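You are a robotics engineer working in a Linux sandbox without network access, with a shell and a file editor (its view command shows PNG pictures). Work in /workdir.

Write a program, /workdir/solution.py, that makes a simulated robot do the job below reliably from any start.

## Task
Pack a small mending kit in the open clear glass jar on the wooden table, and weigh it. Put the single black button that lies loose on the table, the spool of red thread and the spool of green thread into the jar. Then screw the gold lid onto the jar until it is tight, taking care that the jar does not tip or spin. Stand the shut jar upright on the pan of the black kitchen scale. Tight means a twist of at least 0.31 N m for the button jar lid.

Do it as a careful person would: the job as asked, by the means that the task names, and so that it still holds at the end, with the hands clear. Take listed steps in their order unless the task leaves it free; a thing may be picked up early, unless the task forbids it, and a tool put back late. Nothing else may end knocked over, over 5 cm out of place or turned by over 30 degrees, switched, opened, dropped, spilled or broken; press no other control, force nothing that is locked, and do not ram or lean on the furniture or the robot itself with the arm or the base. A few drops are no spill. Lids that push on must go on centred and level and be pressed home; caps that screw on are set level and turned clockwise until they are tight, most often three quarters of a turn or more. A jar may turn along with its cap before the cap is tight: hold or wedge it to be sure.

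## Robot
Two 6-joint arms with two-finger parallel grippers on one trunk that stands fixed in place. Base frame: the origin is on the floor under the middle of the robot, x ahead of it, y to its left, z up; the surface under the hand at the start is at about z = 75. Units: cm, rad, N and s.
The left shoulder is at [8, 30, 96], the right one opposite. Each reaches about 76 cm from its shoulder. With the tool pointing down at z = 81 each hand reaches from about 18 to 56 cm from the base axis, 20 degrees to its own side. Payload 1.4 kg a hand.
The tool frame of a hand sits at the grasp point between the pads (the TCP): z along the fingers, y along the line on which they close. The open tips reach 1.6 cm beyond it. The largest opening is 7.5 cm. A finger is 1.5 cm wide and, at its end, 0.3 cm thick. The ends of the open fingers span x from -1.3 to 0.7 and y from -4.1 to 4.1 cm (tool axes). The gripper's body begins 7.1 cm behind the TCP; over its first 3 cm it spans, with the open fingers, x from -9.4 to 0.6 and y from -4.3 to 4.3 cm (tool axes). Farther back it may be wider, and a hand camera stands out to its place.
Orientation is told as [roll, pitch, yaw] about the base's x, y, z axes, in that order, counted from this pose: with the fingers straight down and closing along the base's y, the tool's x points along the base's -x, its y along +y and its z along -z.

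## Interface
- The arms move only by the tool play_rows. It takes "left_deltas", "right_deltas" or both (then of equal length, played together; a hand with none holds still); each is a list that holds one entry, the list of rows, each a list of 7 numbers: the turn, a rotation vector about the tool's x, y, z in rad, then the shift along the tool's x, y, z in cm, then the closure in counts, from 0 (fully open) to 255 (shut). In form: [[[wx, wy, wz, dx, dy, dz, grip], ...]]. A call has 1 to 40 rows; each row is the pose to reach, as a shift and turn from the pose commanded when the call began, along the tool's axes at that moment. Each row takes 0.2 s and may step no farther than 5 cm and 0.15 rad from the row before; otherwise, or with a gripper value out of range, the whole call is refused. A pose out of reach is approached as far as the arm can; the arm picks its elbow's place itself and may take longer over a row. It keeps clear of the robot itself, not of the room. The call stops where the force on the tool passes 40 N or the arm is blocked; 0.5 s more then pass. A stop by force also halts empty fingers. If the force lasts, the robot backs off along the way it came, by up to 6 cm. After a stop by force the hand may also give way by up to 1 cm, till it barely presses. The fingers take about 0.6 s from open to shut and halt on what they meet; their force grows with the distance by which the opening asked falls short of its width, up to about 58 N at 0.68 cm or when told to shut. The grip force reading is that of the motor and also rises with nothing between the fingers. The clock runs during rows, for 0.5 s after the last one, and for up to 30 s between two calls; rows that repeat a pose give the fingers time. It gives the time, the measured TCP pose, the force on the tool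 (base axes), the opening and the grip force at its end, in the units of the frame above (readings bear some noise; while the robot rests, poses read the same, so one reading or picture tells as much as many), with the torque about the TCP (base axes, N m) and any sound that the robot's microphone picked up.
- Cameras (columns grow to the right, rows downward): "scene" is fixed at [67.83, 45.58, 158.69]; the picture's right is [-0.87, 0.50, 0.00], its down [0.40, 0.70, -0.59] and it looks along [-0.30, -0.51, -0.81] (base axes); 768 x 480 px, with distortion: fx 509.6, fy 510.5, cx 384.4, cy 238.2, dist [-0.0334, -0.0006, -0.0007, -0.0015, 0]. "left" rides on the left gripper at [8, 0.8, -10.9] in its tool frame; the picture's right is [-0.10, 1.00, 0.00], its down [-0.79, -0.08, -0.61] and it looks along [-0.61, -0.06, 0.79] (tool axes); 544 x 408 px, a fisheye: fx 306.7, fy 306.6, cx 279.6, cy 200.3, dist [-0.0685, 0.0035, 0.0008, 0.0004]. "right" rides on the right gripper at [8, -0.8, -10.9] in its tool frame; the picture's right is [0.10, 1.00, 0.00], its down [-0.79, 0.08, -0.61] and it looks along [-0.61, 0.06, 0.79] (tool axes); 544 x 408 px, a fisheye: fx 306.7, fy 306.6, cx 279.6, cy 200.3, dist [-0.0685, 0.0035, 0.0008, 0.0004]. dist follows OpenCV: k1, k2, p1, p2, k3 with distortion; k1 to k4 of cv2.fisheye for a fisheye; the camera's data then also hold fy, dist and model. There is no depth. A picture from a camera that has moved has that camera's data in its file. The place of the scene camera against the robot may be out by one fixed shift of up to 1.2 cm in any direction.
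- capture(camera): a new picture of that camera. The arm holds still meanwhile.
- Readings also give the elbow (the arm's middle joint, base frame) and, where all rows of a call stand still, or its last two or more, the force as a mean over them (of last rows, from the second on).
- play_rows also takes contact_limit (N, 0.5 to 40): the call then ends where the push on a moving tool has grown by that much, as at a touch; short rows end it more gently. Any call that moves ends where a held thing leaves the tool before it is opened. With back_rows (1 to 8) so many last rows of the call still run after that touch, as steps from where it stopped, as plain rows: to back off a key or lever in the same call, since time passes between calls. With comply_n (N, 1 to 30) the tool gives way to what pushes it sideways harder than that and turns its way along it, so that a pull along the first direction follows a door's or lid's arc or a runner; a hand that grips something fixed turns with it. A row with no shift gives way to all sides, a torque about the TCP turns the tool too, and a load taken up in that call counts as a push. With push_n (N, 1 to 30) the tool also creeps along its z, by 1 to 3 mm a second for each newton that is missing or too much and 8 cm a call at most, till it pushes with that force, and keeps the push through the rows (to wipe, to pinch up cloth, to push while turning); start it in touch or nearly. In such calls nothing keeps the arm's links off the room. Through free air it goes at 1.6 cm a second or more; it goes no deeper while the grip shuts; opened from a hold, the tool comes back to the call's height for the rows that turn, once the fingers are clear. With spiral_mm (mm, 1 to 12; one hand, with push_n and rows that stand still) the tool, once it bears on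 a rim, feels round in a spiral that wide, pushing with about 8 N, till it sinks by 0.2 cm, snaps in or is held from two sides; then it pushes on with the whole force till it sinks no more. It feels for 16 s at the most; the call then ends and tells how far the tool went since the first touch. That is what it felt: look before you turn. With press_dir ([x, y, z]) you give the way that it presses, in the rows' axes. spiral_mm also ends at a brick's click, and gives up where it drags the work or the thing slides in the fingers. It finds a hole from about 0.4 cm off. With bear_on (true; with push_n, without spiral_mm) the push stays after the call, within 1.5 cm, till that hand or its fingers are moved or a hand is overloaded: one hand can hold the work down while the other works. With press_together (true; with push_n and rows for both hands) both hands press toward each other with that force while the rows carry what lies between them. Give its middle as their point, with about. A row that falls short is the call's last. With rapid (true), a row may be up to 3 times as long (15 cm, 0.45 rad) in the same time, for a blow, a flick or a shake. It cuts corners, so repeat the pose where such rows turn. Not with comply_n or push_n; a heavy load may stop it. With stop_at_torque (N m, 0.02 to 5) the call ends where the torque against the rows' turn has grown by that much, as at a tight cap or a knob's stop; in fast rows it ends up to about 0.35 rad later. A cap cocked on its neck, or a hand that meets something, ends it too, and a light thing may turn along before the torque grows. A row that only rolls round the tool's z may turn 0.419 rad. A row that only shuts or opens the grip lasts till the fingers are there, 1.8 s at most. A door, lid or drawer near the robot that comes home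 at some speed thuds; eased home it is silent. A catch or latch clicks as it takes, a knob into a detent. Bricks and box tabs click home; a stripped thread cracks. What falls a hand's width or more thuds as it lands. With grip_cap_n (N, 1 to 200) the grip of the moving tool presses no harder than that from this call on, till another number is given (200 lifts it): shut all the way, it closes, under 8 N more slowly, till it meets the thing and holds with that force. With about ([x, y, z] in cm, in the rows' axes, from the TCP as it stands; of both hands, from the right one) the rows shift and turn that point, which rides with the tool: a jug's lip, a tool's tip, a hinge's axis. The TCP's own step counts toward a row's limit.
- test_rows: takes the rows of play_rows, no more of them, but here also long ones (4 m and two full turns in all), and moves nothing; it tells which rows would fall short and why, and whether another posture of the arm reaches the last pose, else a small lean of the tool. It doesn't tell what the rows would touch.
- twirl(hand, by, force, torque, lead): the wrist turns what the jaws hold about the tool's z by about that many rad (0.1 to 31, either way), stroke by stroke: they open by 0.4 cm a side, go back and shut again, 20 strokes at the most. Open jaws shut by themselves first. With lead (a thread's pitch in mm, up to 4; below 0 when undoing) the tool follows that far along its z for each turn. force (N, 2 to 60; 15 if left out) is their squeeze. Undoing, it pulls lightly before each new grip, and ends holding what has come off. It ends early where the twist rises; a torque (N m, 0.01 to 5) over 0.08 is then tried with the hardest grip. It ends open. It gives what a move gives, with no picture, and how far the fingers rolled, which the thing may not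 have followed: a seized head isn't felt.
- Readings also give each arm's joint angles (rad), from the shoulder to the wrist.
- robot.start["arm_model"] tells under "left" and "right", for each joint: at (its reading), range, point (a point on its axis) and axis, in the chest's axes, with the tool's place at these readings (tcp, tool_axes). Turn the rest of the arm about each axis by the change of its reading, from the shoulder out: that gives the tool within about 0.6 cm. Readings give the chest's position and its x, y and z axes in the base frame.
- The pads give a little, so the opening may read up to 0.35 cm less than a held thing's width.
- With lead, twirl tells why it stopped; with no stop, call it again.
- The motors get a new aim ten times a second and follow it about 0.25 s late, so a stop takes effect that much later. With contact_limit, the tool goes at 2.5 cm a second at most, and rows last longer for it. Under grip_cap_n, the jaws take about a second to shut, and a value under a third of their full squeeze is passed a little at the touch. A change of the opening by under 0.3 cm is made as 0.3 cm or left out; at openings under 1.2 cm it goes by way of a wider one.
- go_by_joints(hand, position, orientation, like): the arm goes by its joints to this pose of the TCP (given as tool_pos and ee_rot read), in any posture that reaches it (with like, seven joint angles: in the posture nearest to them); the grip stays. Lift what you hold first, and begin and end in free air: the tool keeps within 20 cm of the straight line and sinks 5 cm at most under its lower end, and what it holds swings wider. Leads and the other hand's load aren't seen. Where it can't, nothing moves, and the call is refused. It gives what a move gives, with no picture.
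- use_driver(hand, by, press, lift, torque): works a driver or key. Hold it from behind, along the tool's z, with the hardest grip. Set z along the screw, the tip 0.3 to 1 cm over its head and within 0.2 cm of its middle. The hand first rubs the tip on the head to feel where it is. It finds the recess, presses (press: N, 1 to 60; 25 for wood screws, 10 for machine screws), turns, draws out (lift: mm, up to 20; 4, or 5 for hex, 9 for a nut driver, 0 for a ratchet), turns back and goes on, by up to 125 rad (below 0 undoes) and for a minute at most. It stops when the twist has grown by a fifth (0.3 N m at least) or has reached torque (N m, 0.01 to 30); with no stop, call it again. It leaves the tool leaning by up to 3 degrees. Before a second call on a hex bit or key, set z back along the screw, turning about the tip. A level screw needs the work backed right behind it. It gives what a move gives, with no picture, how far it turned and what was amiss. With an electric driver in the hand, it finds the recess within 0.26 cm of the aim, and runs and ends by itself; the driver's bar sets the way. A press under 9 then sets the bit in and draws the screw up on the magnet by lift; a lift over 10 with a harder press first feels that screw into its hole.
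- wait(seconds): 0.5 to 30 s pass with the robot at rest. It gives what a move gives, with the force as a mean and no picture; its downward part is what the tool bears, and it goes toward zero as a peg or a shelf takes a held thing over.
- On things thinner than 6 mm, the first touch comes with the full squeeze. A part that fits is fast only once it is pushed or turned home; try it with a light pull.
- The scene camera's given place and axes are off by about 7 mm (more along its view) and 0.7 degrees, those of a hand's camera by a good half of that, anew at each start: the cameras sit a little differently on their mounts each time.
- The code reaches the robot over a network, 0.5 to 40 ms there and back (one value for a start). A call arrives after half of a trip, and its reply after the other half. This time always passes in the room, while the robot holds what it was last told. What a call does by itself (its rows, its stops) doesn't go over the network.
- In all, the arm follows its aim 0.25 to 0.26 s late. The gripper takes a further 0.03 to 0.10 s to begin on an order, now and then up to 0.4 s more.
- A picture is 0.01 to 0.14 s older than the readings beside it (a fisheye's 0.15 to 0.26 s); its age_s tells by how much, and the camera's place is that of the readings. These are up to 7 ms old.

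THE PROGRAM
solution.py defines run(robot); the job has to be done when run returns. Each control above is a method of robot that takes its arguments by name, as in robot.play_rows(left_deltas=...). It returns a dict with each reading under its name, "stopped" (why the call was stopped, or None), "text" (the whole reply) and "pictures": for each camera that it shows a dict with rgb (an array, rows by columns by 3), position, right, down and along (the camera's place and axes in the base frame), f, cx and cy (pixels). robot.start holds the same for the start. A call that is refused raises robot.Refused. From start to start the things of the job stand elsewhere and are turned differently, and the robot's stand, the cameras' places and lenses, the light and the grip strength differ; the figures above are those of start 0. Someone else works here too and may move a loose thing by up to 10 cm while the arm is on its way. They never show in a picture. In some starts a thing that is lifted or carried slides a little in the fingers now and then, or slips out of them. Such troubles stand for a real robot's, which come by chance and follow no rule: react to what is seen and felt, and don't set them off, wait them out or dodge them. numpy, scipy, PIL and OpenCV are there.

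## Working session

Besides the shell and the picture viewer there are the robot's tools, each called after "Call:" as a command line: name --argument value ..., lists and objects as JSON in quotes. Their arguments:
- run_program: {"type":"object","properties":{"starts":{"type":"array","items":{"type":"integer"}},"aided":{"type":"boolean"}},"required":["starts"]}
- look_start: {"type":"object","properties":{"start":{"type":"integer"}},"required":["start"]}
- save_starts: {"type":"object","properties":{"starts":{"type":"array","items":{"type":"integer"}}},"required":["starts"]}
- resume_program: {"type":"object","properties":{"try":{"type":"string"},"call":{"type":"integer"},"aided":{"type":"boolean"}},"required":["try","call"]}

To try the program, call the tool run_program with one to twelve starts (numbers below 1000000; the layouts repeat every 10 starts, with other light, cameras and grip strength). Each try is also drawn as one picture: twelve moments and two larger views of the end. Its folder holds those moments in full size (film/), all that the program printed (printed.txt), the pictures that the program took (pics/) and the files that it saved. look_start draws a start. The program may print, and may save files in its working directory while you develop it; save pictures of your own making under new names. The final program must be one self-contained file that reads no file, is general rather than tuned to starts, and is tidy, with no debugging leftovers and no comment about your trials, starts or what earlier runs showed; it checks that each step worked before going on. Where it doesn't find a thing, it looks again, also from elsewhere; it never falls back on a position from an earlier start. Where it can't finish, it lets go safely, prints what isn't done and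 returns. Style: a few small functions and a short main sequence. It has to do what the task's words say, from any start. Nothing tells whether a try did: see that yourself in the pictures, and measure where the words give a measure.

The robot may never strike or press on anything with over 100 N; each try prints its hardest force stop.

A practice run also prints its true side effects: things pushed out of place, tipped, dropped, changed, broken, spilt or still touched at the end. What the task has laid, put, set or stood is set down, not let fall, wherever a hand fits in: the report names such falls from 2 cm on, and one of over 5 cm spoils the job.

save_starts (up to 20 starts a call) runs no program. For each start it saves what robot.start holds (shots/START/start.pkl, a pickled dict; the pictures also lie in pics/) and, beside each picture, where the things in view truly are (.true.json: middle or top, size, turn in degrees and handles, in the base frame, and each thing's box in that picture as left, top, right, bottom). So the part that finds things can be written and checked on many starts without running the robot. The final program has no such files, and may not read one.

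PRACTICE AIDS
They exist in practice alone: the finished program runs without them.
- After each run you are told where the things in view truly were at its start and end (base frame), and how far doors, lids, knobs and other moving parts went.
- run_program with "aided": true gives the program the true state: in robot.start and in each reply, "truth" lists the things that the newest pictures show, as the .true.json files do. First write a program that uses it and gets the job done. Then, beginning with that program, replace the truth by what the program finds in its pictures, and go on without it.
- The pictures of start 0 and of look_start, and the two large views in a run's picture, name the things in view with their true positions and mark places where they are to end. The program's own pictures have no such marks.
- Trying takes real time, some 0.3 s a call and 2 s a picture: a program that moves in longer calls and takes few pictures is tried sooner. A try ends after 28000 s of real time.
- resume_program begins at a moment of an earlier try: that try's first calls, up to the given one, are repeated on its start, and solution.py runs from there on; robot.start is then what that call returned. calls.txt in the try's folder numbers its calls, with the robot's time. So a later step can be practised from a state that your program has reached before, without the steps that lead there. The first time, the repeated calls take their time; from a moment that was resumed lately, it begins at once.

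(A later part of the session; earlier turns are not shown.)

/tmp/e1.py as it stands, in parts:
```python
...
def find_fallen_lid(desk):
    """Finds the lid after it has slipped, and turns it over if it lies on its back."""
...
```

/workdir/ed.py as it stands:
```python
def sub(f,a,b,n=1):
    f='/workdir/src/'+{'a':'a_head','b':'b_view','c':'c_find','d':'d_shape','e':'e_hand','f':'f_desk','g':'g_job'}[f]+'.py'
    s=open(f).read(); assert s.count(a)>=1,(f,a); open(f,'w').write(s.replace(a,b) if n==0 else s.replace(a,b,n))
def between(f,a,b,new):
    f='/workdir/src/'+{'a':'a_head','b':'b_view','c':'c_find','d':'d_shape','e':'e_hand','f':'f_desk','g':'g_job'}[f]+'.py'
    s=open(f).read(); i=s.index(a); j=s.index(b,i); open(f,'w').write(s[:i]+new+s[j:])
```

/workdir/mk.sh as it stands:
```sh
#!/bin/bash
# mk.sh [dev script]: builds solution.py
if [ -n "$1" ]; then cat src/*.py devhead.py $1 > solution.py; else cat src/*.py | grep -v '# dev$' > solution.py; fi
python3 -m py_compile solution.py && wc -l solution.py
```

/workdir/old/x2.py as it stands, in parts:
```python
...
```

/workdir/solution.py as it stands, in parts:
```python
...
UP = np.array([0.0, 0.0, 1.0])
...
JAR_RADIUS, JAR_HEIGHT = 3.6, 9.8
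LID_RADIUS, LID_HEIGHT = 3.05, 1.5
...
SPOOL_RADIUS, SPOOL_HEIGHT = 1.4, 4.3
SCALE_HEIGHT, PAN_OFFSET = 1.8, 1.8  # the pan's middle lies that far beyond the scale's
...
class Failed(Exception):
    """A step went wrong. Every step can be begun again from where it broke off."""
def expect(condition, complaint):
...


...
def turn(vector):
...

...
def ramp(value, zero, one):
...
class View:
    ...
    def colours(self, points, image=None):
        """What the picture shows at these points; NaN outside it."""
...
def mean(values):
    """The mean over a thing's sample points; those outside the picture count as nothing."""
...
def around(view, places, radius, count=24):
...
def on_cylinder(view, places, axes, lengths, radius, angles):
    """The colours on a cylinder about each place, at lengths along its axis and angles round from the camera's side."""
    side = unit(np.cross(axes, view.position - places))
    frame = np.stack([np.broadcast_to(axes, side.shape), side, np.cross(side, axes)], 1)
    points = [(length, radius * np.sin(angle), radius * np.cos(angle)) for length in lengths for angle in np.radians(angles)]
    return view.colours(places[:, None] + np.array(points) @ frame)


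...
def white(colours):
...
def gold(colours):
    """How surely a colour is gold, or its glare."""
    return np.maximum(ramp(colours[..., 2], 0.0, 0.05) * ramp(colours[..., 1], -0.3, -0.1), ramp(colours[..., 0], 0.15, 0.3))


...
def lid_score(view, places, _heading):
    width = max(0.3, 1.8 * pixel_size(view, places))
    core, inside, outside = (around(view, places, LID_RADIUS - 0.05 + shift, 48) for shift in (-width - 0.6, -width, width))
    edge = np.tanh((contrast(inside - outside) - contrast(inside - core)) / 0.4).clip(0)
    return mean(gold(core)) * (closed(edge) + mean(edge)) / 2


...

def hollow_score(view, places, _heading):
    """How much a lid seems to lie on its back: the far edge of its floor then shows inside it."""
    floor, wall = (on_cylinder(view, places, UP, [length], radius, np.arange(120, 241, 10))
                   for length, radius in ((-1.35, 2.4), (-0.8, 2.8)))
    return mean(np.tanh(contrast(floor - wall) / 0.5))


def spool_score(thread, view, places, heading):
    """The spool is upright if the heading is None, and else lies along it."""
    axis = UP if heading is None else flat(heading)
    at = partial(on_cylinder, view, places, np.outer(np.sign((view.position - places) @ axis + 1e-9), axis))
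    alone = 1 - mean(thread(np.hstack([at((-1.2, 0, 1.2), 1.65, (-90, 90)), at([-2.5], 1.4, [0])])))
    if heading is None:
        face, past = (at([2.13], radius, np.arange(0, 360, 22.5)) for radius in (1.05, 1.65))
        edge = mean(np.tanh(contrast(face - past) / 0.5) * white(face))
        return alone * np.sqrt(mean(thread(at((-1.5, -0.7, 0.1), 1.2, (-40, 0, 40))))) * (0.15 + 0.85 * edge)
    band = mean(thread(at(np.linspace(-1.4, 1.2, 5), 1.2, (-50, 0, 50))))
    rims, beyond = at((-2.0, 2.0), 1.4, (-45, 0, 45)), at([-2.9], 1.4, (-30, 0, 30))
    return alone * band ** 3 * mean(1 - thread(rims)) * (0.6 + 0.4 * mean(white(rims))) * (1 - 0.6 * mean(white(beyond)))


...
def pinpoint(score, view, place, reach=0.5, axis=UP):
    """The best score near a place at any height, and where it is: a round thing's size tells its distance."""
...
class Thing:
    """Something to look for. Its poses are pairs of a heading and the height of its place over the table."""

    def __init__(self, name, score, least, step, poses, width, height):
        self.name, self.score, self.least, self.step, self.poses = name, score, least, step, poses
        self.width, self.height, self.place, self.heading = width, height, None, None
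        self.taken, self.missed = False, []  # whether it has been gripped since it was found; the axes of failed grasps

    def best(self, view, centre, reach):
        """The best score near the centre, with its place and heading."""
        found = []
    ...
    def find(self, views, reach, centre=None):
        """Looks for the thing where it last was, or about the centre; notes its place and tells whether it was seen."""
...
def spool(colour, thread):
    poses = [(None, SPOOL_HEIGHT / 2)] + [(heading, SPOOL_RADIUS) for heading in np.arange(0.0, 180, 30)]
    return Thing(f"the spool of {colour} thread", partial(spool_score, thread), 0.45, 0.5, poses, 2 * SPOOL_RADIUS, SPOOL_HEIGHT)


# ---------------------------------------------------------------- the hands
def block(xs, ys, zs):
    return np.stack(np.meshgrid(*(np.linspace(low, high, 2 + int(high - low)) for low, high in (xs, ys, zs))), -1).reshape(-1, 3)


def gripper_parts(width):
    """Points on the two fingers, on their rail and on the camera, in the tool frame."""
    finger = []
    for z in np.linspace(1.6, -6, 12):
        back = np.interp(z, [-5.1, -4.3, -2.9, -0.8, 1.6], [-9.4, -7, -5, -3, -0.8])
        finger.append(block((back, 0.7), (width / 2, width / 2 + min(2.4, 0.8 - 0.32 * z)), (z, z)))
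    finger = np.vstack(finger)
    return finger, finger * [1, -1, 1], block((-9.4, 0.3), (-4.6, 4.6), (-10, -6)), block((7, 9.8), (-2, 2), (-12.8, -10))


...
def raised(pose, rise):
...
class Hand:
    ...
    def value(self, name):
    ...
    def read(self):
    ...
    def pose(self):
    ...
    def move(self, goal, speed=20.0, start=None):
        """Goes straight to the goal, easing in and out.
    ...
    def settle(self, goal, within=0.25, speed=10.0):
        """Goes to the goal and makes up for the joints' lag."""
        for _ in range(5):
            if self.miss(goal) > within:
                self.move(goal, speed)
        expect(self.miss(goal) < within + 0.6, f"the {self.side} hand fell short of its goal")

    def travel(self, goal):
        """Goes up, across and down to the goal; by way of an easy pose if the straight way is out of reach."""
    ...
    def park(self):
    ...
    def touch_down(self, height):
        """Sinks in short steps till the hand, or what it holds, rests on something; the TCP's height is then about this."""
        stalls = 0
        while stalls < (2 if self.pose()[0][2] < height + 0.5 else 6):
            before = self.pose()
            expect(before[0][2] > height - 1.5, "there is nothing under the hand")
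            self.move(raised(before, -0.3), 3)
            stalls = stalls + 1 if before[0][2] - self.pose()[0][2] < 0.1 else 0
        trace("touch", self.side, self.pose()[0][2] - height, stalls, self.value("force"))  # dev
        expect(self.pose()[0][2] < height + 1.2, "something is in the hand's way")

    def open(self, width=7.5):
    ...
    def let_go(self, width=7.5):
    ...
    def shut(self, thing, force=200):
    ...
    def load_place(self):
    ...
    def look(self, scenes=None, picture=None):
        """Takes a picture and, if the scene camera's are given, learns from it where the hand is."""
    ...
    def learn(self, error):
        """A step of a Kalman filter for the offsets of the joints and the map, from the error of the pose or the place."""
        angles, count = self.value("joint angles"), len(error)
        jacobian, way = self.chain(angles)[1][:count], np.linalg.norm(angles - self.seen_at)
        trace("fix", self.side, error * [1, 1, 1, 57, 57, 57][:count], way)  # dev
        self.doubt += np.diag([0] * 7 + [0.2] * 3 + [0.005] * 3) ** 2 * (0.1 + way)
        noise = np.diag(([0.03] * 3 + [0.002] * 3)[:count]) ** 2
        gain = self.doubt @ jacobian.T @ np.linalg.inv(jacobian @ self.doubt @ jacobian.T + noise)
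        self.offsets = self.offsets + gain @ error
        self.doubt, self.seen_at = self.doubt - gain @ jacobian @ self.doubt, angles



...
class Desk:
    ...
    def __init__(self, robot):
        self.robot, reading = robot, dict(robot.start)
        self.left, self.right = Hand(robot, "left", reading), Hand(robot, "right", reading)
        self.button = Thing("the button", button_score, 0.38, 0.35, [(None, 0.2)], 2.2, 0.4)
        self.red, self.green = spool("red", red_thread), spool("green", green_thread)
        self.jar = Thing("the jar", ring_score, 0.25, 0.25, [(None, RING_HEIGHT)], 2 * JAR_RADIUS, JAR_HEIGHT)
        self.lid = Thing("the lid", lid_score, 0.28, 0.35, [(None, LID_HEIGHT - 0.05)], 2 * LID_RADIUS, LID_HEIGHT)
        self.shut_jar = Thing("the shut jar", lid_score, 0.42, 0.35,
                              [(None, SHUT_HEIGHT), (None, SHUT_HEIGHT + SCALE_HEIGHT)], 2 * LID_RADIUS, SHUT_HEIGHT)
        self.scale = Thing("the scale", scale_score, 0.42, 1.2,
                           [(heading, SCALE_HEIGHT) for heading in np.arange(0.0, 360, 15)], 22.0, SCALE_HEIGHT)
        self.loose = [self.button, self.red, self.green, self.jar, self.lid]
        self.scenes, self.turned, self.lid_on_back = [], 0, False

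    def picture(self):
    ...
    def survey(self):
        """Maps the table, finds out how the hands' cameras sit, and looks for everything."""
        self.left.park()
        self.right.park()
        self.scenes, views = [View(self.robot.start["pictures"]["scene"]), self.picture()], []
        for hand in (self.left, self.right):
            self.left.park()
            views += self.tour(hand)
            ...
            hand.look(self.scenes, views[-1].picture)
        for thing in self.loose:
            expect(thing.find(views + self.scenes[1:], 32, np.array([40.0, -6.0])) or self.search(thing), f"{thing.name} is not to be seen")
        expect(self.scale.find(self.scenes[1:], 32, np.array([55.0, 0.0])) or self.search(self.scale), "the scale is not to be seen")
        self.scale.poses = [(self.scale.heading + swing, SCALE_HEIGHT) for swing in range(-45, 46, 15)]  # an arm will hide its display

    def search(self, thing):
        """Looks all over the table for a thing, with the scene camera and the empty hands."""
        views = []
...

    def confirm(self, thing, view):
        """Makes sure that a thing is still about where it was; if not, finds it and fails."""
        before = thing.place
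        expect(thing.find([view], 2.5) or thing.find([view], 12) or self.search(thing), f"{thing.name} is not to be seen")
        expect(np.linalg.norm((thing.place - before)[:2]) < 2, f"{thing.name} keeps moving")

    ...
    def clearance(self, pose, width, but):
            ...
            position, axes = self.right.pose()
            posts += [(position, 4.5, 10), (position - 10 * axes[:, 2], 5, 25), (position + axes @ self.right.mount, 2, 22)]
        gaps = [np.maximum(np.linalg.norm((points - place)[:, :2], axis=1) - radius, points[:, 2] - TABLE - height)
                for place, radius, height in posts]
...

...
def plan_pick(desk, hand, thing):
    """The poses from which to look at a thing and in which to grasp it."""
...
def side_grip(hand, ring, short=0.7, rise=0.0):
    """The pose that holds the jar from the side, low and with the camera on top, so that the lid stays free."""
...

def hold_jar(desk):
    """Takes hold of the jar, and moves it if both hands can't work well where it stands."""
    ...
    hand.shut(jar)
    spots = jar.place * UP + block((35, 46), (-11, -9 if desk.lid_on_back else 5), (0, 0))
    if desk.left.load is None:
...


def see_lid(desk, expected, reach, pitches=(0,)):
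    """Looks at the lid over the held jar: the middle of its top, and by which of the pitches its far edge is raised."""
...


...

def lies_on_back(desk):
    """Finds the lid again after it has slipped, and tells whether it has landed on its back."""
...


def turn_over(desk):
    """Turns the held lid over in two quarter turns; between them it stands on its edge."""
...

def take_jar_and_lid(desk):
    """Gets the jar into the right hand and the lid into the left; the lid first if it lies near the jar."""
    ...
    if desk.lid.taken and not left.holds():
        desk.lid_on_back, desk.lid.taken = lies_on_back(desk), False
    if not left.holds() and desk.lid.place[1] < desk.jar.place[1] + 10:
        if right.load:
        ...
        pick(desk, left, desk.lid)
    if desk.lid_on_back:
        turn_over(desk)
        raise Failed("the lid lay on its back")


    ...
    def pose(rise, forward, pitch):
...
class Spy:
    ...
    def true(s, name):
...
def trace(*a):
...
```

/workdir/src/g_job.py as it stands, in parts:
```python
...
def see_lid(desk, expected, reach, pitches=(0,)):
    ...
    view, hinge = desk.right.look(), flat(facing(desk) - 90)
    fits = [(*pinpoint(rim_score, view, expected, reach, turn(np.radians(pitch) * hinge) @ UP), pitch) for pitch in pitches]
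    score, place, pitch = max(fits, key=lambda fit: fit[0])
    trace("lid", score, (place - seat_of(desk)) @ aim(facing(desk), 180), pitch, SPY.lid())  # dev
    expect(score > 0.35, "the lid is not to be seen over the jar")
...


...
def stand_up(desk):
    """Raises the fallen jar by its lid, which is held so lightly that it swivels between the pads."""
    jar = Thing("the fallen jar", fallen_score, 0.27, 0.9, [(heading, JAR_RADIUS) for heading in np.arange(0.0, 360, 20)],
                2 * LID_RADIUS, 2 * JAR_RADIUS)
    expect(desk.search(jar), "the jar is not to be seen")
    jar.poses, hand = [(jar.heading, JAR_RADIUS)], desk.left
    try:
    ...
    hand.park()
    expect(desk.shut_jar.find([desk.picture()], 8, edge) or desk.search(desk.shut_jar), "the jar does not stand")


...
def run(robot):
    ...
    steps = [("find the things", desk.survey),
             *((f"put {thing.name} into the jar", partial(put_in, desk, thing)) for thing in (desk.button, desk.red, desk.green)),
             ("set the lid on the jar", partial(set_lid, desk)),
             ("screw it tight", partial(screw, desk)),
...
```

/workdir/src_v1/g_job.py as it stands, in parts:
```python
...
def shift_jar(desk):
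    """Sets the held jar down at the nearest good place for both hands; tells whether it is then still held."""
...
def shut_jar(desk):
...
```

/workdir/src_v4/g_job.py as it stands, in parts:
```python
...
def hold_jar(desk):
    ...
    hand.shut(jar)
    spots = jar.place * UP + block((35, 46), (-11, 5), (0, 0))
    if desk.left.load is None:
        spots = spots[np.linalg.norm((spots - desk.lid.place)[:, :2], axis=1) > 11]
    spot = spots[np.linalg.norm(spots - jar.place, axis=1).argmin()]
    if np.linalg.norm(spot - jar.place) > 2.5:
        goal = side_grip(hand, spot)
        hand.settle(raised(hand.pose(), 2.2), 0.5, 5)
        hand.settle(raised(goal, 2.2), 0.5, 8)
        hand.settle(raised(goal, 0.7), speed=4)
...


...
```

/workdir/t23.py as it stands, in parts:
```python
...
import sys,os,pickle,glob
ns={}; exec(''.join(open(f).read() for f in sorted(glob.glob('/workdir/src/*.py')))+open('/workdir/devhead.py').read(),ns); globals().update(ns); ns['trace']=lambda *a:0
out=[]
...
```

```bash
cd /workdir && cat > /tmp/e3.py <<'EOF'
import sys; sys.path.insert(0,'/workdir')
from ed import *
between('g','def lies_on_back(desk):','def take_jar_and_lid(desk):','''def find_fallen_lid(desk):
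    """Finds the lid again after it has slipped, and makes sure that it has landed right way up."""
    hand, lid = desk.left, desk.lid
    if hand.load:
        hand.let_go()
    expect(desk.search(lid), "the lid fell and is not to be seen")
    hand.travel(plan_pick(desk, hand, lid)[0])
    view = hand.look(desk.scenes)
    desk.confirm(lid, view)
    hand.park()
    place = pinpoint(rim_score, view, lid.place, 0.4)[1]
    trace("hollow", hollow_score(view, place[None])[0], SPY.true("button jar lid"))  # dev
    expect(hollow_score(view, place[None])[0] < 0.5, "the lid fell onto its back")
    lid.taken = False


''')
sub('c','def hollow_score(view, places, _heading):','def hollow_score(view, places):')
sub('g','''        desk.lid_on_back, desk.lid.taken = lies_on_back(desk), False
''','''        find_fallen_lid(desk)
''')
sub('g','''    if desk.lid_on_back:
        turn_over(desk)
        raise Failed("the lid lay on its back")
''','')
between('g','    spots = jar.place * UP + block(','def see_lid(','''    spots = jar.place * UP + block((35, 46), (-11, 5), (0, 0))
    by_lid = (np.linalg.norm((spots - desk.lid.place)[:, :2], axis=1) < 11) & (desk.left.load is None)
    spot = spots[(np.linalg.norm(spots - jar.place, axis=1) + 100 * by_lid).argmin()]
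    if np.linalg.norm(spot - jar.place) > 2.5:
        shift_jar(desk, spot)


''')
sub('g','''def hold_jar(desk):''','''def shift_jar(desk, spot):
    hand, jar = desk.right, desk.jar
    goal = side_grip(hand, spot)
    hand.settle(raised(hand.pose(), 2.2), 0.5, 5)
    hand.settle(raised(goal, 2.2), 0.5, 8)
    hand.settle(raised(goal, 0.7), speed=4)
    hand.touch_down(goal[0][2])
    jar.place = hand.load_place()
    hand.open()
    hand.settle(side_grip(hand, jar.place))
    hand.shut(jar)


def hold_jar(desk):''')
sub('f','''        self.scenes, self.turned, self.lid_on_back = [], 0, False
''','''        self.scenes = []  # the scene camera's pictures, which serve as the map
        self.turned = 0  # how far the lid has been screwed
''')
sub('e','''                self.move(goal, speed)
        expect(self.miss''','''                self.move(goal, speed)
                expect(np.linalg.norm(self.value("force")) < 22, f"the {self.side} hand has met something")
        expect(self.miss''')
EOF
python3 /tmp/e3.py && ./mk.sh && python3 - <<'EOF'
import re
L=open('/workdir/solution.py').read().split('\n')
for i,l in enumerate(L):
    if len(l)>120: print(i+1,len(l),l.strip()[:70])
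EOF
python3 -m pyflakes solution.py 2>&1 | head; python3 -m pycodestyle --max-line-length=120 solution.py 2>&1 | head
```

```text
1129 solution.py
204 125 points = [(length, radius * np.sin(angle), radius * np.cos(angle)) for
224 125 return np.maximum(ramp(colours[..., 2], 0.0, 0.05) * ramp(colours[...,
255 124 core, inside, outside = (around(view, places, LID_RADIUS - 0.05 + shif
294 121 return alone * band ** 3 * mean(1 - thread(rims)) * (0.6 + 0.4 * mean(
381 129 return Thing(f"the spool of {colour} thread", partial(spool_score, thr
387 129 return np.stack(np.meshgrid(*(np.linspace(low, high, 2 + int(high - lo
397 122 return finger, finger * [1, -1, 1], block((-9.4, 0.3), (-4.6, 4.6), (-
550 124 """Sinks in short steps till the hand, or what it holds, rests on some
607 123 """A step of a Kalman filter for the offsets of the joints and the map
663 140 expect(thing.find(views + self.scenes[1:], 32, np.array([40.0, -6.0]))
664 133 expect(self.scale.find(self.scenes[1:], 32, np.array([55.0, 0.0])) or 
665 135 self.scale.poses = [(self.scale.heading + swing, SCALE_HEIGHT) for swi
684 122 expect(thing.find([view], 2.5) or thing.find([view], 12) or self.searc
700 124 posts += [(position, 4.5, 10), (position - 10 * axes[:, 2], 5, 25), (p
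915 124 fits = [(*pinpoint(rim_score, view, expected, reach, turn(np.radians(p
1051 122 jar = Thing("the fallen jar", fallen_score, 0.27, 0.9, [(heading, JAR_
1120 130 *((f"put {thing.name} into the jar", partial(put_in, desk, thing)) for
python3.13: No module named pyflakes
python3.13: No module named pycodestyle
```

```bash
cd /workdir && cat > /tmp/e4.py <<'EOF'
import sys,re; sys.path.insert(0,'/workdir')
from ed import *
sub('c','''    points = [(length, radius * np.sin(angle), radius * np.cos(angle)) for length in lengths for angle in np.radians(angles)]
''','''    points = [(length, radius * np.sin(a), radius * np.cos(a)) for length in lengths for a in np.radians(angles)]
''')
sub('c','''    return np.maximum(ramp(colours[..., 2], 0.0, 0.05) * ramp(colours[..., 1], -0.3, -0.1), ramp(colours[..., 0], 0.15, 0.3))
''','''    hue = ramp(colours[..., 2], 0.0, 0.05) * ramp(colours[..., 1], -0.3, -0.1)
    return np.maximum(hue, ramp(colours[..., 0], 0.15, 0.3))
''')
sub('c','''    core, inside, outside = (around(view, places, LID_RADIUS - 0.05 + shift, 48) for shift in (-width - 0.6, -width, width))
''','''    core, inside, outside = (around(view, places, LID_RADIUS - 0.05 + shift, 48)
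                             for shift in (-width - 0.6, -width, width))
''')
sub('c','''    return alone * band ** 3 * mean(1 - thread(rims)) * (0.6 + 0.4 * mean(white(rims))) * (1 - 0.6 * mean(white(beyond)))
''','''    ends = mean(1 - thread(rims)) * (0.6 + 0.4 * mean(white(rims))) * (1 - 0.6 * mean(white(beyond)))
    return alone * band ** 3 * ends
''')
sub('c','''    return Thing(f"the spool of {colour} thread", partial(spool_score, thread), 0.45, 0.5, poses, 2 * SPOOL_RADIUS, SPOOL_HEIGHT)
''','''    return Thing(f"the spool of {colour} thread", partial(spool_score, thread), 0.45, 0.5, poses,
                 2 * SPOOL_RADIUS, SPOOL_HEIGHT)
''')
sub('c','''    """Something to look for. Its poses are pairs of a heading and the height of its place over the table."""
''','''    """Something to look for, on a grid of that step; it is seen where its score reaches the least.

    Its poses are pairs of a heading and the height of its place over the table.
    """
''')
sub('c','''        self.taken, self.missed = False, []  # whether it has been gripped since it was found; the axes of failed grasps
''','''        self.taken = False  # whether it has been gripped since it was found
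        self.missed = []  # the tool axes of failed grasps
''')
sub('d','''    return np.stack(np.meshgrid(*(np.linspace(low, high, 2 + int(high - low)) for low, high in (xs, ys, zs))), -1).reshape(-1, 3)
''','''    """Points that fill a box."""
    ticks = [np.linspace(low, high, 2 + int(high - low)) for low, high in (xs, ys, zs)]
    return np.stack(np.meshgrid(*ticks), -1).reshape(-1, 3)
''')
sub('d','''    return finger, finger * [1, -1, 1], block((-9.4, 0.3), (-4.6, 4.6), (-10, -6)), block((7, 9.8), (-2, 2), (-12.8, -10))
''','''    rail, camera = block((-9.4, 0.3), (-4.6, 4.6), (-10, -6)), block((7, 9.8), (-2, 2), (-12.8, -10))
    return finger, finger * [1, -1, 1], rail, camera
''')
sub('e','''"""Sinks in short steps till the hand, or what it holds, rests on something; the TCP's height is then about this."""''','''"""Sinks in short steps till the hand, or what it holds, rests on something, at about this height of the TCP."""''')
sub('e','''"""A step of a Kalman filter for the offsets of the joints and the map, from the error of the pose or the place."""''','''"""A Kalman filter's step for the offsets of the joints and the map, from the error of the pose or the place."""''')
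between('f','''        for thing in self.loose:
            expect(thing.find(views''','''    def search(self''','''        for thing in self.loose:
            self.require(thing, thing.find(views + self.scenes[1:], 32, np.array([40.0, -6.0])))
        self.require(self.scale, self.scale.find(self.scenes[1:], 32, np.array([55.0, 0.0])))
        # From here on an arm may hide the display, which tells the scale's two ends apart.
        self.scale.poses = [(self.scale.heading + swing, SCALE_HEIGHT) for swing in range(-45, 46, 15)]

''')
sub('f','''    def confirm(self, thing, view):''','''    def require(self, thing, seen=False):
        expect(seen or self.search(thing), f"{thing.name} is not to be seen")

    def confirm(self, thing, view):''')
sub('f','''        expect(thing.find([view], 2.5) or thing.find([view], 12) or self.search(thing), f"{thing.name} is not to be seen")
''','''        self.require(thing, thing.find([view], 2.5) or thing.find([view], 12))
''')
sub('f','''            posts += [(position, 4.5, 10), (position - 10 * axes[:, 2], 5, 25), (position + axes @ self.right.mount, 2, 22)]
''','''            body, camera = position - 10 * axes[:, 2], position + axes @ self.right.mount
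            posts += [(position, 4.5, 10), (body, 5, 25), (camera, 2, 22)]
''')
sub('g','''    fits = [(*pinpoint(rim_score, view, expected, reach, turn(np.radians(pitch) * hinge) @ UP), pitch) for pitch in pitches]
''','''    fits = [(*pinpoint(rim_score, view, expected, reach, turn(np.radians(pitch) * hinge) @ UP), pitch)
            for pitch in pitches]
''')
sub('g','''    jar = Thing("the fallen jar", fallen_score, 0.27, 0.9, [(heading, JAR_RADIUS) for heading in np.arange(0.0, 360, 20)],
                2 * LID_RADIUS, 2 * JAR_RADIUS)
    expect(desk.search(jar), "the jar is not to be seen")
''','''    poses = [(heading, JAR_RADIUS) for heading in np.arange(0.0, 360, 20)]
    jar = Thing("the fallen jar", fallen_score, 0.27, 0.9, poses, 2 * LID_RADIUS, 2 * JAR_RADIUS)
    desk.require(jar)
''')
sub('g','''    expect(desk.shut_jar.find([desk.picture()], 8, edge) or desk.search(desk.shut_jar), "the jar does not stand")
''','''    desk.require(desk.shut_jar, desk.shut_jar.find([desk.picture()], 8, edge))
''')
sub('g','''    expect(desk.search(lid), "the lid fell and is not to be seen")
''','''    desk.require(lid)
''')
sub('g','''             *((f"put {thing.name} into the jar", partial(put_in, desk, thing)) for thing in (desk.button, desk.red, desk.green)),
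''','''             *((f"put {thing.name} into the jar", partial(put_in, desk, thing))
               for thing in (desk.button, desk.red, desk.green)),
''')
import glob
for f in sorted(glob.glob('/workdir/src/*.py')):
    s=open(f).read().strip('\n')
    s=re.sub(r'\n+(?=(def|class) )',lambda m:'\n\n\n',s)
    s=re.sub(r'(# -{20,}[^\n]*\n(?:#[^\n]*\n)?)\n\n',r'\1\n',s)
    open(f,'w').write(s+('\n' if f.endswith('g_job.py') else '\n\n\n'))
EOF
python3 /tmp/e4.py && ./mk.sh && python3 - <<'EOF'
import re,ast
S=open('/workdir/solution.py').read(); L=S.split('\n')
for i,l in enumerate(L):
    if len(l)>120: print(i+1,len(l),l.strip()[:70])
print('blank runs', [S[:m.start()].count('\n') for m in re.finditer(r'\n{4,}',S)])
t=ast.parse(S)
defs=[n.name for n in ast.walk(t) if isinstance(n,(ast.FunctionDef,ast.ClassDef))]+[x.id for n in t.body if isinstance(n,ast.Assign) for y in n.targets for x in ast.walk(y) if isinstance(x,ast.Name)]
print('unused',[d for d in defs if len(re.findall(r'\b'+d+r'\b',S))<2])
for n in ast.walk(t):
    if isinstance(n,ast.FunctionDef):
        st={x.id for x in ast.walk(n) if isinstance(x,ast.Name) and isinstance(x.ctx,ast.Store)}|{a.arg for a in n.args.args}
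        ld={x.id for x in ast.walk(n) if isinstance(x,ast.Name) and isinstance(x.ctx,ast.Load)}
        u=[x for x in st-ld if not x.startswith('_') and x!='self']
        if u: print(n.name,'unused locals',u)
print(re.findall(r'trace|SPY|\.match\b|# dev|open\(["\']|truth',S))
EOF
grep -n -B2 -A3 '^# ----' solution.py | cut -c1-90
```

```text
1146 solution.py
blank runs []
unused ['run']
['trace']
69-
70-
71:# ---------------------------------------------------------------- pictures
72-
73-class View:
74-    """A picture and its camera. Colours are brightness, warmth and greenness, counted 
--
182-
183-
184:# ---------------------------------------------------------------- finding things
185-# A score tells for each of many places, from 0 to 1, how much the thing seems to be t
186-
187-def contrast(colours):
--
390-
391-
392:# ---------------------------------------------------------------- the hands
393-
394-def block(xs, ys, zs):
395-    """Points that fill a box."""
--
626-
627-
628:# ---------------------------------------------------------------- the table
629-
630-class Desk:
631-    """The robot and the things of the job, with what is known of their places."""
--
728-
729-
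730:# ---------------------------------------------------------------- picking up
731-
732-def grasp_of(desk, thing):
733-    """How a thing is taken: opening, force, tilts (the best first), rise and depth.
--
813-
814-
815:# ---------------------------------------------------------------- filling the jar
816-
817-def plan_release(desk, hand):
818-    """The poses from which to look at the jar and in which the held thing is in its m
--
874-
875-
876:# ---------------------------------------------------------------- shutting the jar
877-
878-def side_grip(hand, ring, short=0.7, rise=0.0):
879-    """The pose that holds the jar from the side, low and with the camera on top, so t
--
1040-
1041-
1042:# ---------------------------------------------------------------- weighing
1043-
1044-def pan_of(desk):
1045-    """The middle of the scale's pan, as it was last seen."""
```

```bash
cd /workdir && cp -r src src_v5 && ./mk.sh x2.py
```

```text
1241 solution.py
```

Call:
run_program --starts '[101,125]' --aided true

```text
start 101: the program ran to its end; ended at 519 s after 366 calls; force stops 0; side effects: none; picture: runs/035_start101/film.png
truly, at the start (base frame, cm): button middle [28.6, -16.9, 75.2], turned 157.0 degrees; button jar middle [40.7, 0.9, 79.9], turned 133.0 degrees; thread spool middle [47.1, -18.0, 77.1], turned 128.0 degrees; thread spool middle [29.6, -23.9, 77.1], turned 110.0 degrees; kitchen scale pan top [69.8, 14.8, 76.8], turned -96.0 degrees; button jar lid middle [41.0, 20.0, 75.7], turned -180.0 degrees; button middle [53.7, 34.0, 76.6], turned 116.0 degrees; button middle [53.7, 34.0, 75.9], turned 180.0 degrees; button middle [54.3, 32.9, 76.2], turned -69.0 degrees; button dish middle [55.0, 34.0, 77.1], turned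 -180.0 degrees; button middle [54.3, 35.1, 76.2], turned 5.0 degrees; button middle [55.7, 32.9, 76.6], turned 42.0 degrees; blank card middle [55.0, -28.0, 75.0], turned -102.0 degrees; button middle [55.7, 35.1, 76.6], turned 79.0 degrees; button middle [55.7, 32.9, 75.9], turned -143.0 degrees; button middle [56.3, 34.0, 76.2], turned -32.0 degrees
truly, at the end (base frame, cm): button middle [69.3, 16.3, 77.4], turned 79.0 degrees; button jar middle [69.8, 14.3, 81.7], turned 107.0 degrees; thread spool middle [70.1, 12.6, 79.3], turned 34.0 degrees; thread spool middle [70.0, 14.7, 83.5], turned 37.0 degrees; kitchen scale pan top [69.8, 14.8, 76.8], turned -96.0 degrees; glue stick middle [57.0, -40.0, 79.8], turned -180.0 degrees; button middle [53.7, 34.0, 76.6], turned 116.0 degrees; button middle [54.3, 35.1, 76.2], turned 5.0 degrees; button middle [54.3, 32.9, 76.2], turned -69.0 degrees; button dish middle [55.0, 34.0, 77.1], turned -180.0 degrees; button middle [55.7, 35.1, 76.6], turned 79.0 degrees; button middle [55.7, 32.9, 76.6], turned 42.0 degrees; blank card middle [55.0, -28.0, 75.0], turned -102.0 degrees; button middle [55.7, 32.9, 75.9], turned -143.0 degrees; button middle [56.3, 34.0, 76.2], turned -32.0 degrees; plotter pen middle [56.7, -46.4, 75.8], turned -103.0 degrees
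truly, parts that move: kitchen scale tare button slides from 0 (shut) to 2 (open) mm: -0 at the start, -0 to -0 on the way, -0 at the end; label printer power button slides from 0 (shut) to 2 (open) mm: -0 at the start, -0 to -0 on the way, -0 at the end

start 125: the program ran to its end; ended at 476 s after 338 calls; force stops 0; side effects: none; picture: runs/035_start125/film.png
truly, at the start (base frame, cm): button middle [33.3, -20.7, 75.2], turned 94.0 degrees; button jar middle [35.5, -8.7, 79.9], turned 22.0 degrees; thread spool middle [49.5, -30.0, 77.1], turned -13.0 degrees; thread spool middle [31.6, -28.4, 77.1], turned -12.0 degrees; kitchen scale pan top [74.8, 4.8, 76.8], turned -96.0 degrees; button middle [58.7, 24.0, 76.6], turned 116.0 degrees; button middle [59.3, 25.1, 76.2], turned 5.0 degrees; button jar lid middle [46.0, 10.0, 75.7], turned -180.0 degrees; button dish middle [60.0, 24.0, 77.1], turned -180.0 degrees; button middle [59.3, 22.9, 76.2], turned -69.0 degrees; button middle [60.7, 25.1, 76.6], turned 79.0 degrees; blank card middle [60.0, -38.0, 75.0], turned -102.0 degrees; button middle [60.7, 22.9, 76.6], turned 42.0 degrees; blank card middle [61.2, -23.5, 75.0], turned -71.0 degrees; button middle [61.3, 24.0, 76.2], turned -32.0 degrees; glue stick middle [62.0, -50.0, 79.8], turned -180.0 degrees
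truly, at the end (base frame, cm): button middle [73.0, 4.4, 77.4], turned 143.0 degrees; button jar middle [72.4, 6.4, 81.7], turned 79.0 degrees; thread spool middle [73.9, 7.2, 79.3], turned 150.0 degrees; thread spool middle [72.0, 6.1, 83.4], turned 102.0 degrees; kitchen scale pan top [74.8, 4.8, 76.8], turned -96.0 degrees; blank card middle [60.0, -38.0, 75.0], turned -102.0 degrees; button middle [58.7, 24.0, 76.6], turned 116.0 degrees; button middle [59.3, 25.1, 76.2], turned 5.0 degrees; glue stick middle [62.0, -50.0, 79.8], turned -180.0 degrees; button dish middle [60.0, 24.0, 77.1], turned -180.0 degrees; button middle [59.3, 22.9, 76.2], turned -69.0 degrees
truly, parts that move: kitchen scale tare button slides from 0 (shut) to 2 (open) mm: -0 at the start, -0 to -0 on the way, -0 at the end; label printer power button slides from 0 (shut) to 2 (open) mm: -0 at the start, -0 to -0 on the way, -0 at the end
```

```bash
cd /workdir && ./mk.sh x1.py
```

```text
1234 solution.py
```

Call:
run_program --starts '[102,110,113]' --aided true

```text
start 102: the program ran to its end; ended at 146 s after 99 calls; force stops 0; side effects: none; picture: runs/036_start102/film.png
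truly, at the start (base frame, cm): button middle [22.4, -21.6, 75.2], turned 33.0 degrees; button jar middle [41.3, -12.4, 79.9], turned 83.0 degrees; thread spool middle [27.6, -9.9, 77.1], turned -178.0 degrees; thread spool middle [30.9, -25.8, 77.1], turned -11.0 degrees; kitchen scale pan top [64.8, 4.8, 76.8], turned -96.0 degrees; button middle [48.7, 24.0, 76.6], turned 116.0 degrees; button middle [49.3, 25.1, 76.2], turned 5.0 degrees; button middle [48.7, 24.0, 75.9], turned 180.0 degrees; button dish middle [50.0, 24.0, 77.1], turned -180.0 degrees; button middle [50.7, 25.1, 76.6], turned 79.0 degrees; button middle [49.3, 22.9, 76.2], turned -69.0 degrees; button middle [50.7, 22.9, 76.6], turned 42.0 degrees; button middle [51.3, 24.0, 76.2], turned -32.0 degrees; blank card middle [50.0, -38.0, 75.0], turned -102.0 degrees; blank card middle [51.2, -23.5, 75.0], turned -71.0 degrees; button jar lid middle [36.0, 10.0, 75.7], turned -180.0 degrees
truly, at the end (base frame, cm): button middle [41.3, -12.3, 75.6], turned 29.0 degrees; button jar middle [41.3, -12.4, 79.9], turned 83.0 degrees; thread spool middle [30.6, -10.5, 76.4], turned -111.0 degrees; thread spool middle [30.9, -25.8, 77.1], turned -11.0 degrees; kitchen scale pan top [64.8, 4.8, 76.8], turned -96.0 degrees; blank card middle [50.0, -38.0, 75.0], turned -102.0 degrees; button middle [48.7, 24.0, 76.6], turned 116.0 degrees; glue stick middle [52.0, -50.0, 79.8], turned -180.0 degrees; button middle [49.3, 25.1, 76.2], turned 5.0 degrees; button middle [48.7, 24.0, 75.9], turned 180.0 degrees; button dish middle [50.0, 24.0, 77.1], turned -180.0 degrees; button middle [50.7, 25.1, 76.6], turned 79.0 degrees; button middle [49.3, 22.9, 76.2], turned -69.0 degrees; button middle [50.7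, 22.9, 76.6], turned 42.0 degrees; button middle [51.3, 24.0, 76.2], turned -32.0 degrees; button jar lid middle [36.0, 10.0, 75.7], turned -180.0 degrees
truly, parts that move: kitchen scale tare button slides from 0 (shut) to 2 (open) mm: -0 at the start, -0 to -0 on the way, -0 at the end
Stopped: there is no room to get at the spool of red thread. Not done: put the spool of red thread into the jar; put the spool of green thread into the jar; set the lid on the jar; screw it tight; stand the jar on the scale.

start 110: the program ran to its end; ended at 598 s after 422 calls; force stops 0; side effects: none; picture: runs/036_start110/film.png
truly, at the start (base frame, cm): button middle [29.3, -6.5, 75.2], turned 44.0 degrees; button jar middle [43.1, 1.0, 79.9], turned -104.0 degrees; thread spool middle [47.7, -27.2, 77.1], turned 169.0 degrees; thread spool middle [38.0, -19.4, 77.1], turned -147.0 degrees; kitchen scale pan top [69.8, 4.8, 76.8], turned -96.0 degrees; button middle [53.7, 24.0, 76.6], turned 116.0 degrees; button middle [54.3, 25.1, 76.2], turned 5.0 degrees; button middle [53.7, 24.0, 75.9], turned 180.0 degrees; button dish middle [55.0, 24.0, 77.1], turned -180.0 degrees; button middle [54.3, 22.9, 76.2], turned -69.0 degrees; button middle [55.7, 25.1, 76.6], turned 79.0 degrees; button middle [55.7, 22.9, 76.6], turned 42.0 degrees; button middle [56.3, 24.0, 76.2], turned -32.0 degrees; blank card middle [55.0, -38.0, 75.0], turned -102.0 degrees; blank card middle [56.2, -23.5, 75.0], turned -71.0 degrees; button jar lid middle [41.0, 10.0, 75.7], turned -180.0 degrees
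truly, at the end (base frame, cm): button middle [68.0, 5.0, 77.4], turned 16.0 degrees; button jar middle [69.8, 4.4, 81.7], turned -88.0 degrees; thread spool middle [70.4, 6.1, 79.3], turned 69.0 degrees; thread spool middle [70.7, 3.2, 79.5], turned -165.0 degrees; kitchen scale pan top [69.8, 4.8, 76.8], turned -96.0 degrees; blank card middle [55.0, -38.0, 75.0], turned -102.0 degrees; button middle [53.7, 24.0, 76.6], turned 116.0 degrees; button middle [54.3, 25.1, 76.2], turned 5.0 degrees; glue stick middle [57.0, -50.0, 79.8], turned -180.0 degrees; button dish middle [55.0, 24.0, 77.1], turned -180.0 degrees; button middle [54.3, 22.9, 76.2], turned -69.0 degrees; button middle [55.7, 25.1, 76.6], turned 79.0 degrees; button middle [55.7, 22.9, 76.6], turned 42.0 degrees; button middle [56.3, 24.0, 76.2], turned -32.0 degrees; blank card middle [56.2, -23.5, 75.0], turned -71.0 degrees; plotter pen middle [56.7, -56.4, 75.8], turned -103.0 degrees
truly, parts that move: kitchen scale tare button slides from 0 (shut) to 2 (open) mm: -0 at the start, -0 to -0 on the way, -0 at the end; label printer power button slides from 0 (shut) to 2 (open) mm: -0 at the start, -0 to -0 on the way, -0 at the end

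start 113: the program ran to its end; ended at 307 s after 212 calls; force stops 0; side effects: none; picture: runs/036_start113/film.png
truly, at the start (base frame, cm): button middle [19.1, -1.9, 75.2], turned -65.0 degrees; button jar middle [37.2, 3.3, 79.9], turned -161.0 degrees; thread spool middle [35.5, -12.1, 77.1], turned -161.0 degrees; thread spool middle [35.0, -27.3, 77.1], turned -86.0 degrees; kitchen scale pan top [64.8, 14.8, 76.8], turned -96.0 degrees; button middle [48.7, 34.0, 76.6], turned 116.0 degrees; button jar lid middle [36.0, 20.0, 75.7], turned -180.0 degrees; button middle [49.3, 32.9, 76.2], turned -69.0 degrees; button middle [48.7, 34.0, 75.9], turned 180.0 degrees; button dish middle [50.0, 34.0, 77.1], turned -180.0 degrees; blank card middle [50.0, -28.0, 75.0], turned -102.0 degrees; button middle [50.7, 32.9, 76.6], turned 42.0 degrees; button middle [49.3, 35.1, 76.2], turned 5.0 degrees; button middle [50.7, 35.1, 76.6], turned 79.0 degrees; glue stick middle [52.0, -40.0, 79.8], turned -180.0 degrees; button middle [51.3, 34.0, 76.2], turned -32.0 degrees
truly, at the end (base frame, cm): button middle [37.3, 2.7, 75.6], turned -64.0 degrees; button jar middle [37.2, 3.3, 79.9], turned -161.0 degrees; thread spool middle [47.7, -1.1, 76.4], turned -61.0 degrees; thread spool middle [35.0, -27.3, 77.1], turned -86.0 degrees; kitchen scale pan top [64.8, 14.8, 76.8], turned -96.0 degrees; button jar lid middle [36.0, 20.0, 75.7], turned -180.0 degrees; button middle [48.7, 34.0, 76.6], turned 116.0 degrees; button middle [48.7, 34.0, 75.9], turned 180.0 degrees; button middle [49.3, 35.1, 76.2], turned 5.0 degrees; button middle [49.3, 32.9, 76.2], turned -69.0 degrees; button dish middle [50.0, 34.0, 77.1], turned -180.0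 degrees; button middle [50.7, 35.1, 76.6], turned 79.0 degrees; button middle [50.7, 32.9, 76.6], turned 42.0 degrees; button middle [50.7, 32.9, 75.9], turned -143.0 degrees; glue stick middle [52.0, -40.0, 79.8], turned -180.0 degrees; button middle [51.3, 34.0, 76.2], turned -32.0 degrees
truly, parts that move: kitchen scale tare button slides from 0 (shut) to 2 (open) mm: -0 at the start, -0 to -0 on the way, -0 at the end; label printer power button slides from 0 (shut) to 2 (open) mm: -0 at the start, -0 to -0 on the way, -0 at the end
Stopped: the fingers missed the spool of red thread. Not done: put the spool of red thread into the jar; put the spool of green thread into the jar; set the lid on the jar; screw it tight; stand the jar on the scale.
```

```bash
cd /workdir && for s in 102 113; do echo == $s; sed -n '/DROPPED/,$p' runs/036_start$s/trace.txt | grep -v ' match \| fix \|1.50$\| 11$\| ring \| mount\|hardest' | cut -c1-140 | head -48; done
```

```text
== 102
#75 t117 DROPPED the spool of red thread [37.48 -12.84 91.76]
#75 t117 FAILED slip
#78 t119 find the jar 0.81 [39.80 -12.14 83.20] None 2.50
#78 t119 greenness [-0.05 -0.04 0.01 0.09 0.10]
#78 t119 inside the spool of red thread 0
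#99 t146 find the spool of red thread 0.86 [29.09 -10.11 76.40] 157.22 42
#99 t146 FAILED the spool of red thread lies beside the jar
#99 t146 FAILED there is no room to get at the spool of red thread
#99 t146 FAILED there is no room to get at the spool of red thread
#99 t146 FAILED there is no room to get at the spool of red thread
#99 t146 FAILED there is no room to get at the spool of red thread
#99 t146 FAILED there is no room to get at the spool of red thread
#99 t146 FAILED there is no room to get at the spool of red thread
#99 t146 FAILED there is no room to get at the spool of red thread
#99 t146 FAILED there is no room to get at the spool of red thread
== 113
#75 t117 DROPPED the spool of red thread [36.28 3.36 91.89]
#75 t117 FAILED slip
#78 t120 find the jar 0.85 [37.38 4.89 83.20] None 2.50
#78 t120 greenness [-0.05 -0.04 0.01 0.08 0.10]
#78 t120 inside the spool of red thread 0
#99 t147 find the spool of red thread 0.86 [47.63 1.06 76.40] 23.89 42
#99 t147 FAILED the spool of red thread lies beside the jar
#100 t147 choose 2.58 [26.71 20.00]
#105 t159 find the spool of red thread 0.94 [47.61 0.98 76.40] 23.89 2.50
#106 t159 choose 2.70 [26.65 20.00]
#110 t165 find the spool of red thread 0.78 [47.59 0.93 76.40] 26.11 1
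#113 t171 shut right 1.58 27.50
#115 t174 FAILED the fingers missed the spool of red thread
#116 t174 choose 3.70 [26.62 20.00]
#119 t178 find the spool of red thread 0.93 [47.59 0.91 76.40] 27.22 2.50
#120 t178 choose 3.72 [26.60 20.00]
#124 t183 find the spool of red thread 0.79 [47.63 0.83 76.40] 31.67 1
#126 t188 shut right 1.58 20.70
#128 t193 FAILED the fingers missed the spool of red thread
#129 t193 choose 4.00 [36.51 20.00]
#132 t196 find the spool of red thread 0.94 [47.61 0.74 76.40] 26.67 2.50
#133 t196 choose 4.51 [26.44 20.00]
#136 t201 find the spool of red thread 0.81 [47.69 0.76 76.40] 26.11 1
#139 t207 shut right 1.58 20.70
#141 t211 FAILED the fingers missed the spool of red thread
#142 t211 choose 5.38 [26.41 20.00]
#145 t214 find the spool of red thread 0.94 [47.72 0.59 76.40] 25.56 2.50
#146 t214 choose 5.23 [26.24 20.00]
#150 t219 find the spool of red thread 0.74 [47.81 0.57 76.40] 25.56 1
#152 t225 shut right 1.58 21.30
#154 t228 FAILED the fingers missed the spool of red thread
#155 t228 choose 6.04 [26.16 20.00]
#158 t231 find the spool of red thread 0.93 [47.80 0.56 76.40] 26.11 2.50
#159 t231 choose 6.03 [26.15 20.00]
#163 t236 find the spool of red thread 0.71 [47.80 0.63 76.40] 27.78 1
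#165 t241 shut right 1.58 20.70
#167 t245 FAILED the fingers missed the spool of red thread
#168 t245 choose 7.08 [26.22 20.00]
#171 t248 find the spool of red thread 0.94 [47.78 0.48 76.40] 26.67 2.50
#172 t248 choose 7.06 [26.10 20.00]
#176 t253 find the spool of red thread 0.75 [47.83 0.56 76.40] 27.22 1
#178 t259 shut right 1.58 21.00
#180 t262 FAILED the fingers missed the spool of red thread
#181 t262 choose 8.00 [26.13 20.00]
#184 t266 find the spool of red thread 0.93 [47.74 0.54 76.40] 26.11 2.50
#185 t266 choose 8.19 [26.17 20.00]
#192 t274 find the spool of red thread 0.79 [47.80 0.65 76.40] 27.22 1
#197 t283 FAILED the fingers missed the spool of red thread
```

View /workdir/runs/036_start113/film.png

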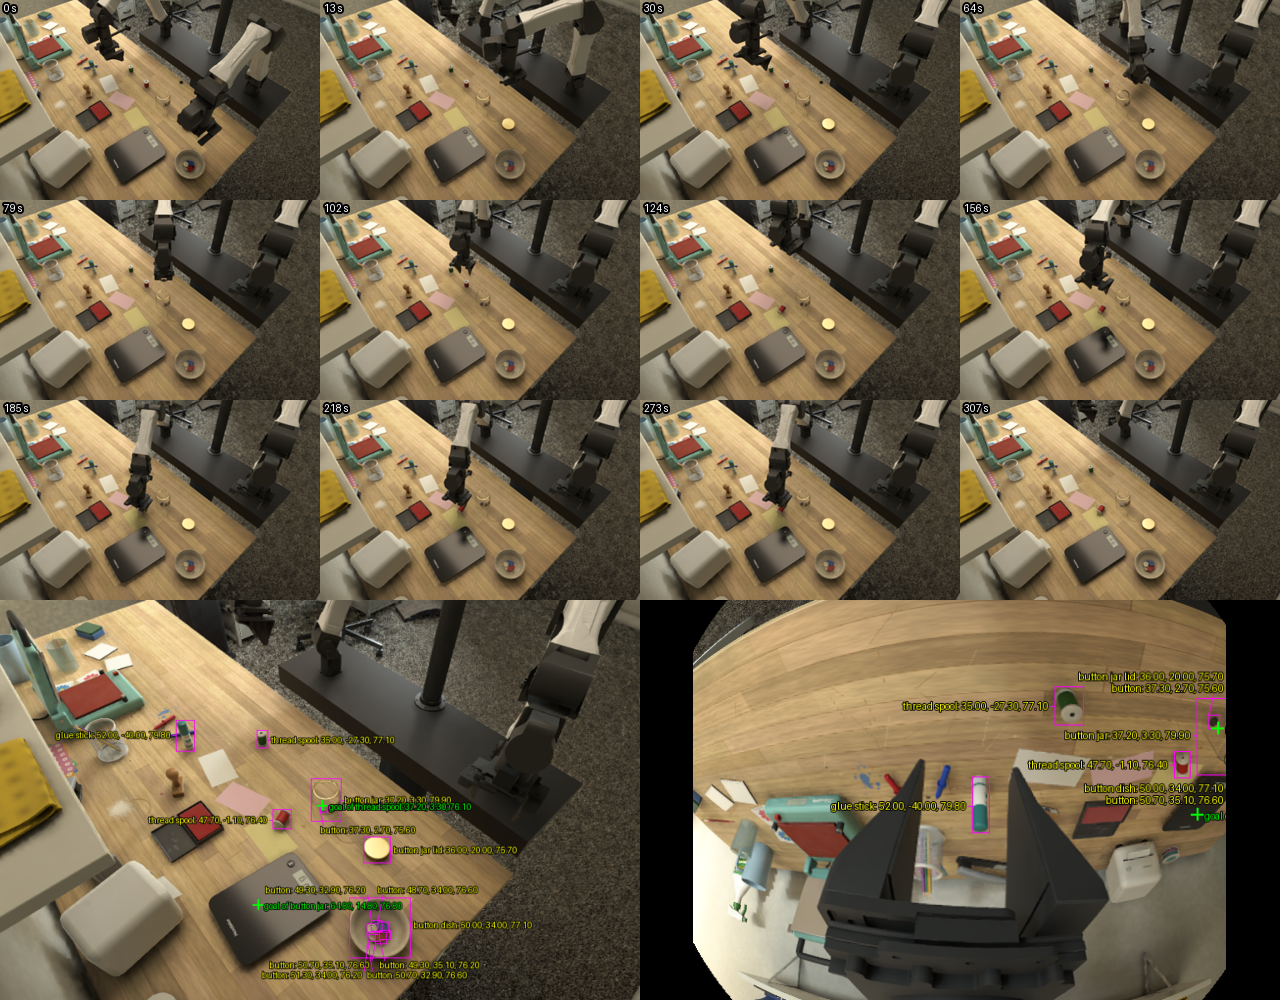

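```bash
cd /workdir && for d in runs/024_start* runs/036_start110; do echo == $d; sed -n '/DROPPED the spool/,/STEP put the spool of green/p' $d/trace.txt | grep 'shut\|choose\|FAILED\|inside' | cut -c1-110 | head -9; done; echo; grep -h 'shut right' runs/02[59]_*/trace.txt runs/03[0-5]_*/trace.txt | awk '{printf "%.1f\n",$5}' | sort -n | uniq -c | tr '\n' ';'; sed -n '/DROPPED the lid/,$p' runs/036_start110/trace.txt | grep 'DROPPED\|hollow\|FAILED\|shut\|raise' | cut -c1-120
```

```text
== runs/024_start12
#71 t113 FAILED slip
#74 t116 inside the spool of red thread 0
#95 t142 FAILED the spool of red thread lies beside the jar
#96 t142 choose 1.14 [-22.68 0.00]
#102 t155 choose 1.14 [-22.56 0.00]
#106 t165 shut right 2.52 24.80
#108 t166 choose 0.00 [26.94 59.95]
#112 t171 choose 0.00 [26.99 59.95]
== runs/024_start13
#69 t112 FAILED slip
#72 t115 inside the spool of red thread 0
== runs/024_start14
#75 t120 FAILED slip
#78 t122 inside the spool of red thread 0
#99 t150 FAILED the spool of red thread lies beside the jar
#100 t150 choose 0.86 [64.67 0.00]
#106 t164 choose 0.86 [66.30 0.00]
#113 t175 shut right 2.64 21.90
#115 t176 choose 0.00 [29.82 59.58]
#119 t181 choose 0.00 [29.97 59.58]
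== runs/024_start19
#73 t115 FAILED slip
#76 t118 inside the spool of red thread 0
== runs/036_start110
#98 t146 FAILED slip
#102 t150 inside the spool of red thread 0
#123 t177 FAILED the spool of red thread lies beside the jar
#124 t177 choose 0.00 [25.06 20.00]
#130 t189 choose 0.00 [25.11 20.00]
#135 t198 shut right 2.68 21.40
#137 t200 choose 0.00 [40.20 19.84]
#141 t204 choose 0.00 [40.13 19.84]

      4 0.0;     17 2.0;     24 2.1;      3 2.6;     79 2.7;      1 6.0;      1 6.1;     14 6.9;     33 7.0;     17 7.1;#197 t278 DROPPED the lid [36.27 24.82 91.56]
#197 t278 FAILED slip
#229 t326 hollow 0.04 [[[42.00 17.60 75.70] -164.00 0]]
#246 t348 shut right 7.06 57.90
#262 t367 shut left 6.01 40.10
#288 t403 shut left 6.00 58.10
#300 t419 shut left 5.92 58.40
#312 t435 shut left 5.91 57.60
#324 t451 shut left 5.92 57.90
#337 t468 shut left 5.96 58.40
#350 t483 shut left 5.92 28.70
#360 t504 DROPPED the shut jar [53.86 1.86 89.99]
#360 t504 FAILED slip
#386 t542 find the shut jar 0.93 [50.45 2.17 85.15] None 42
#392 t559 find the shut jar 0.83 [50.43 2.21 85.15] None 2.50
#399 t568 shut left 5.96 25.40
```

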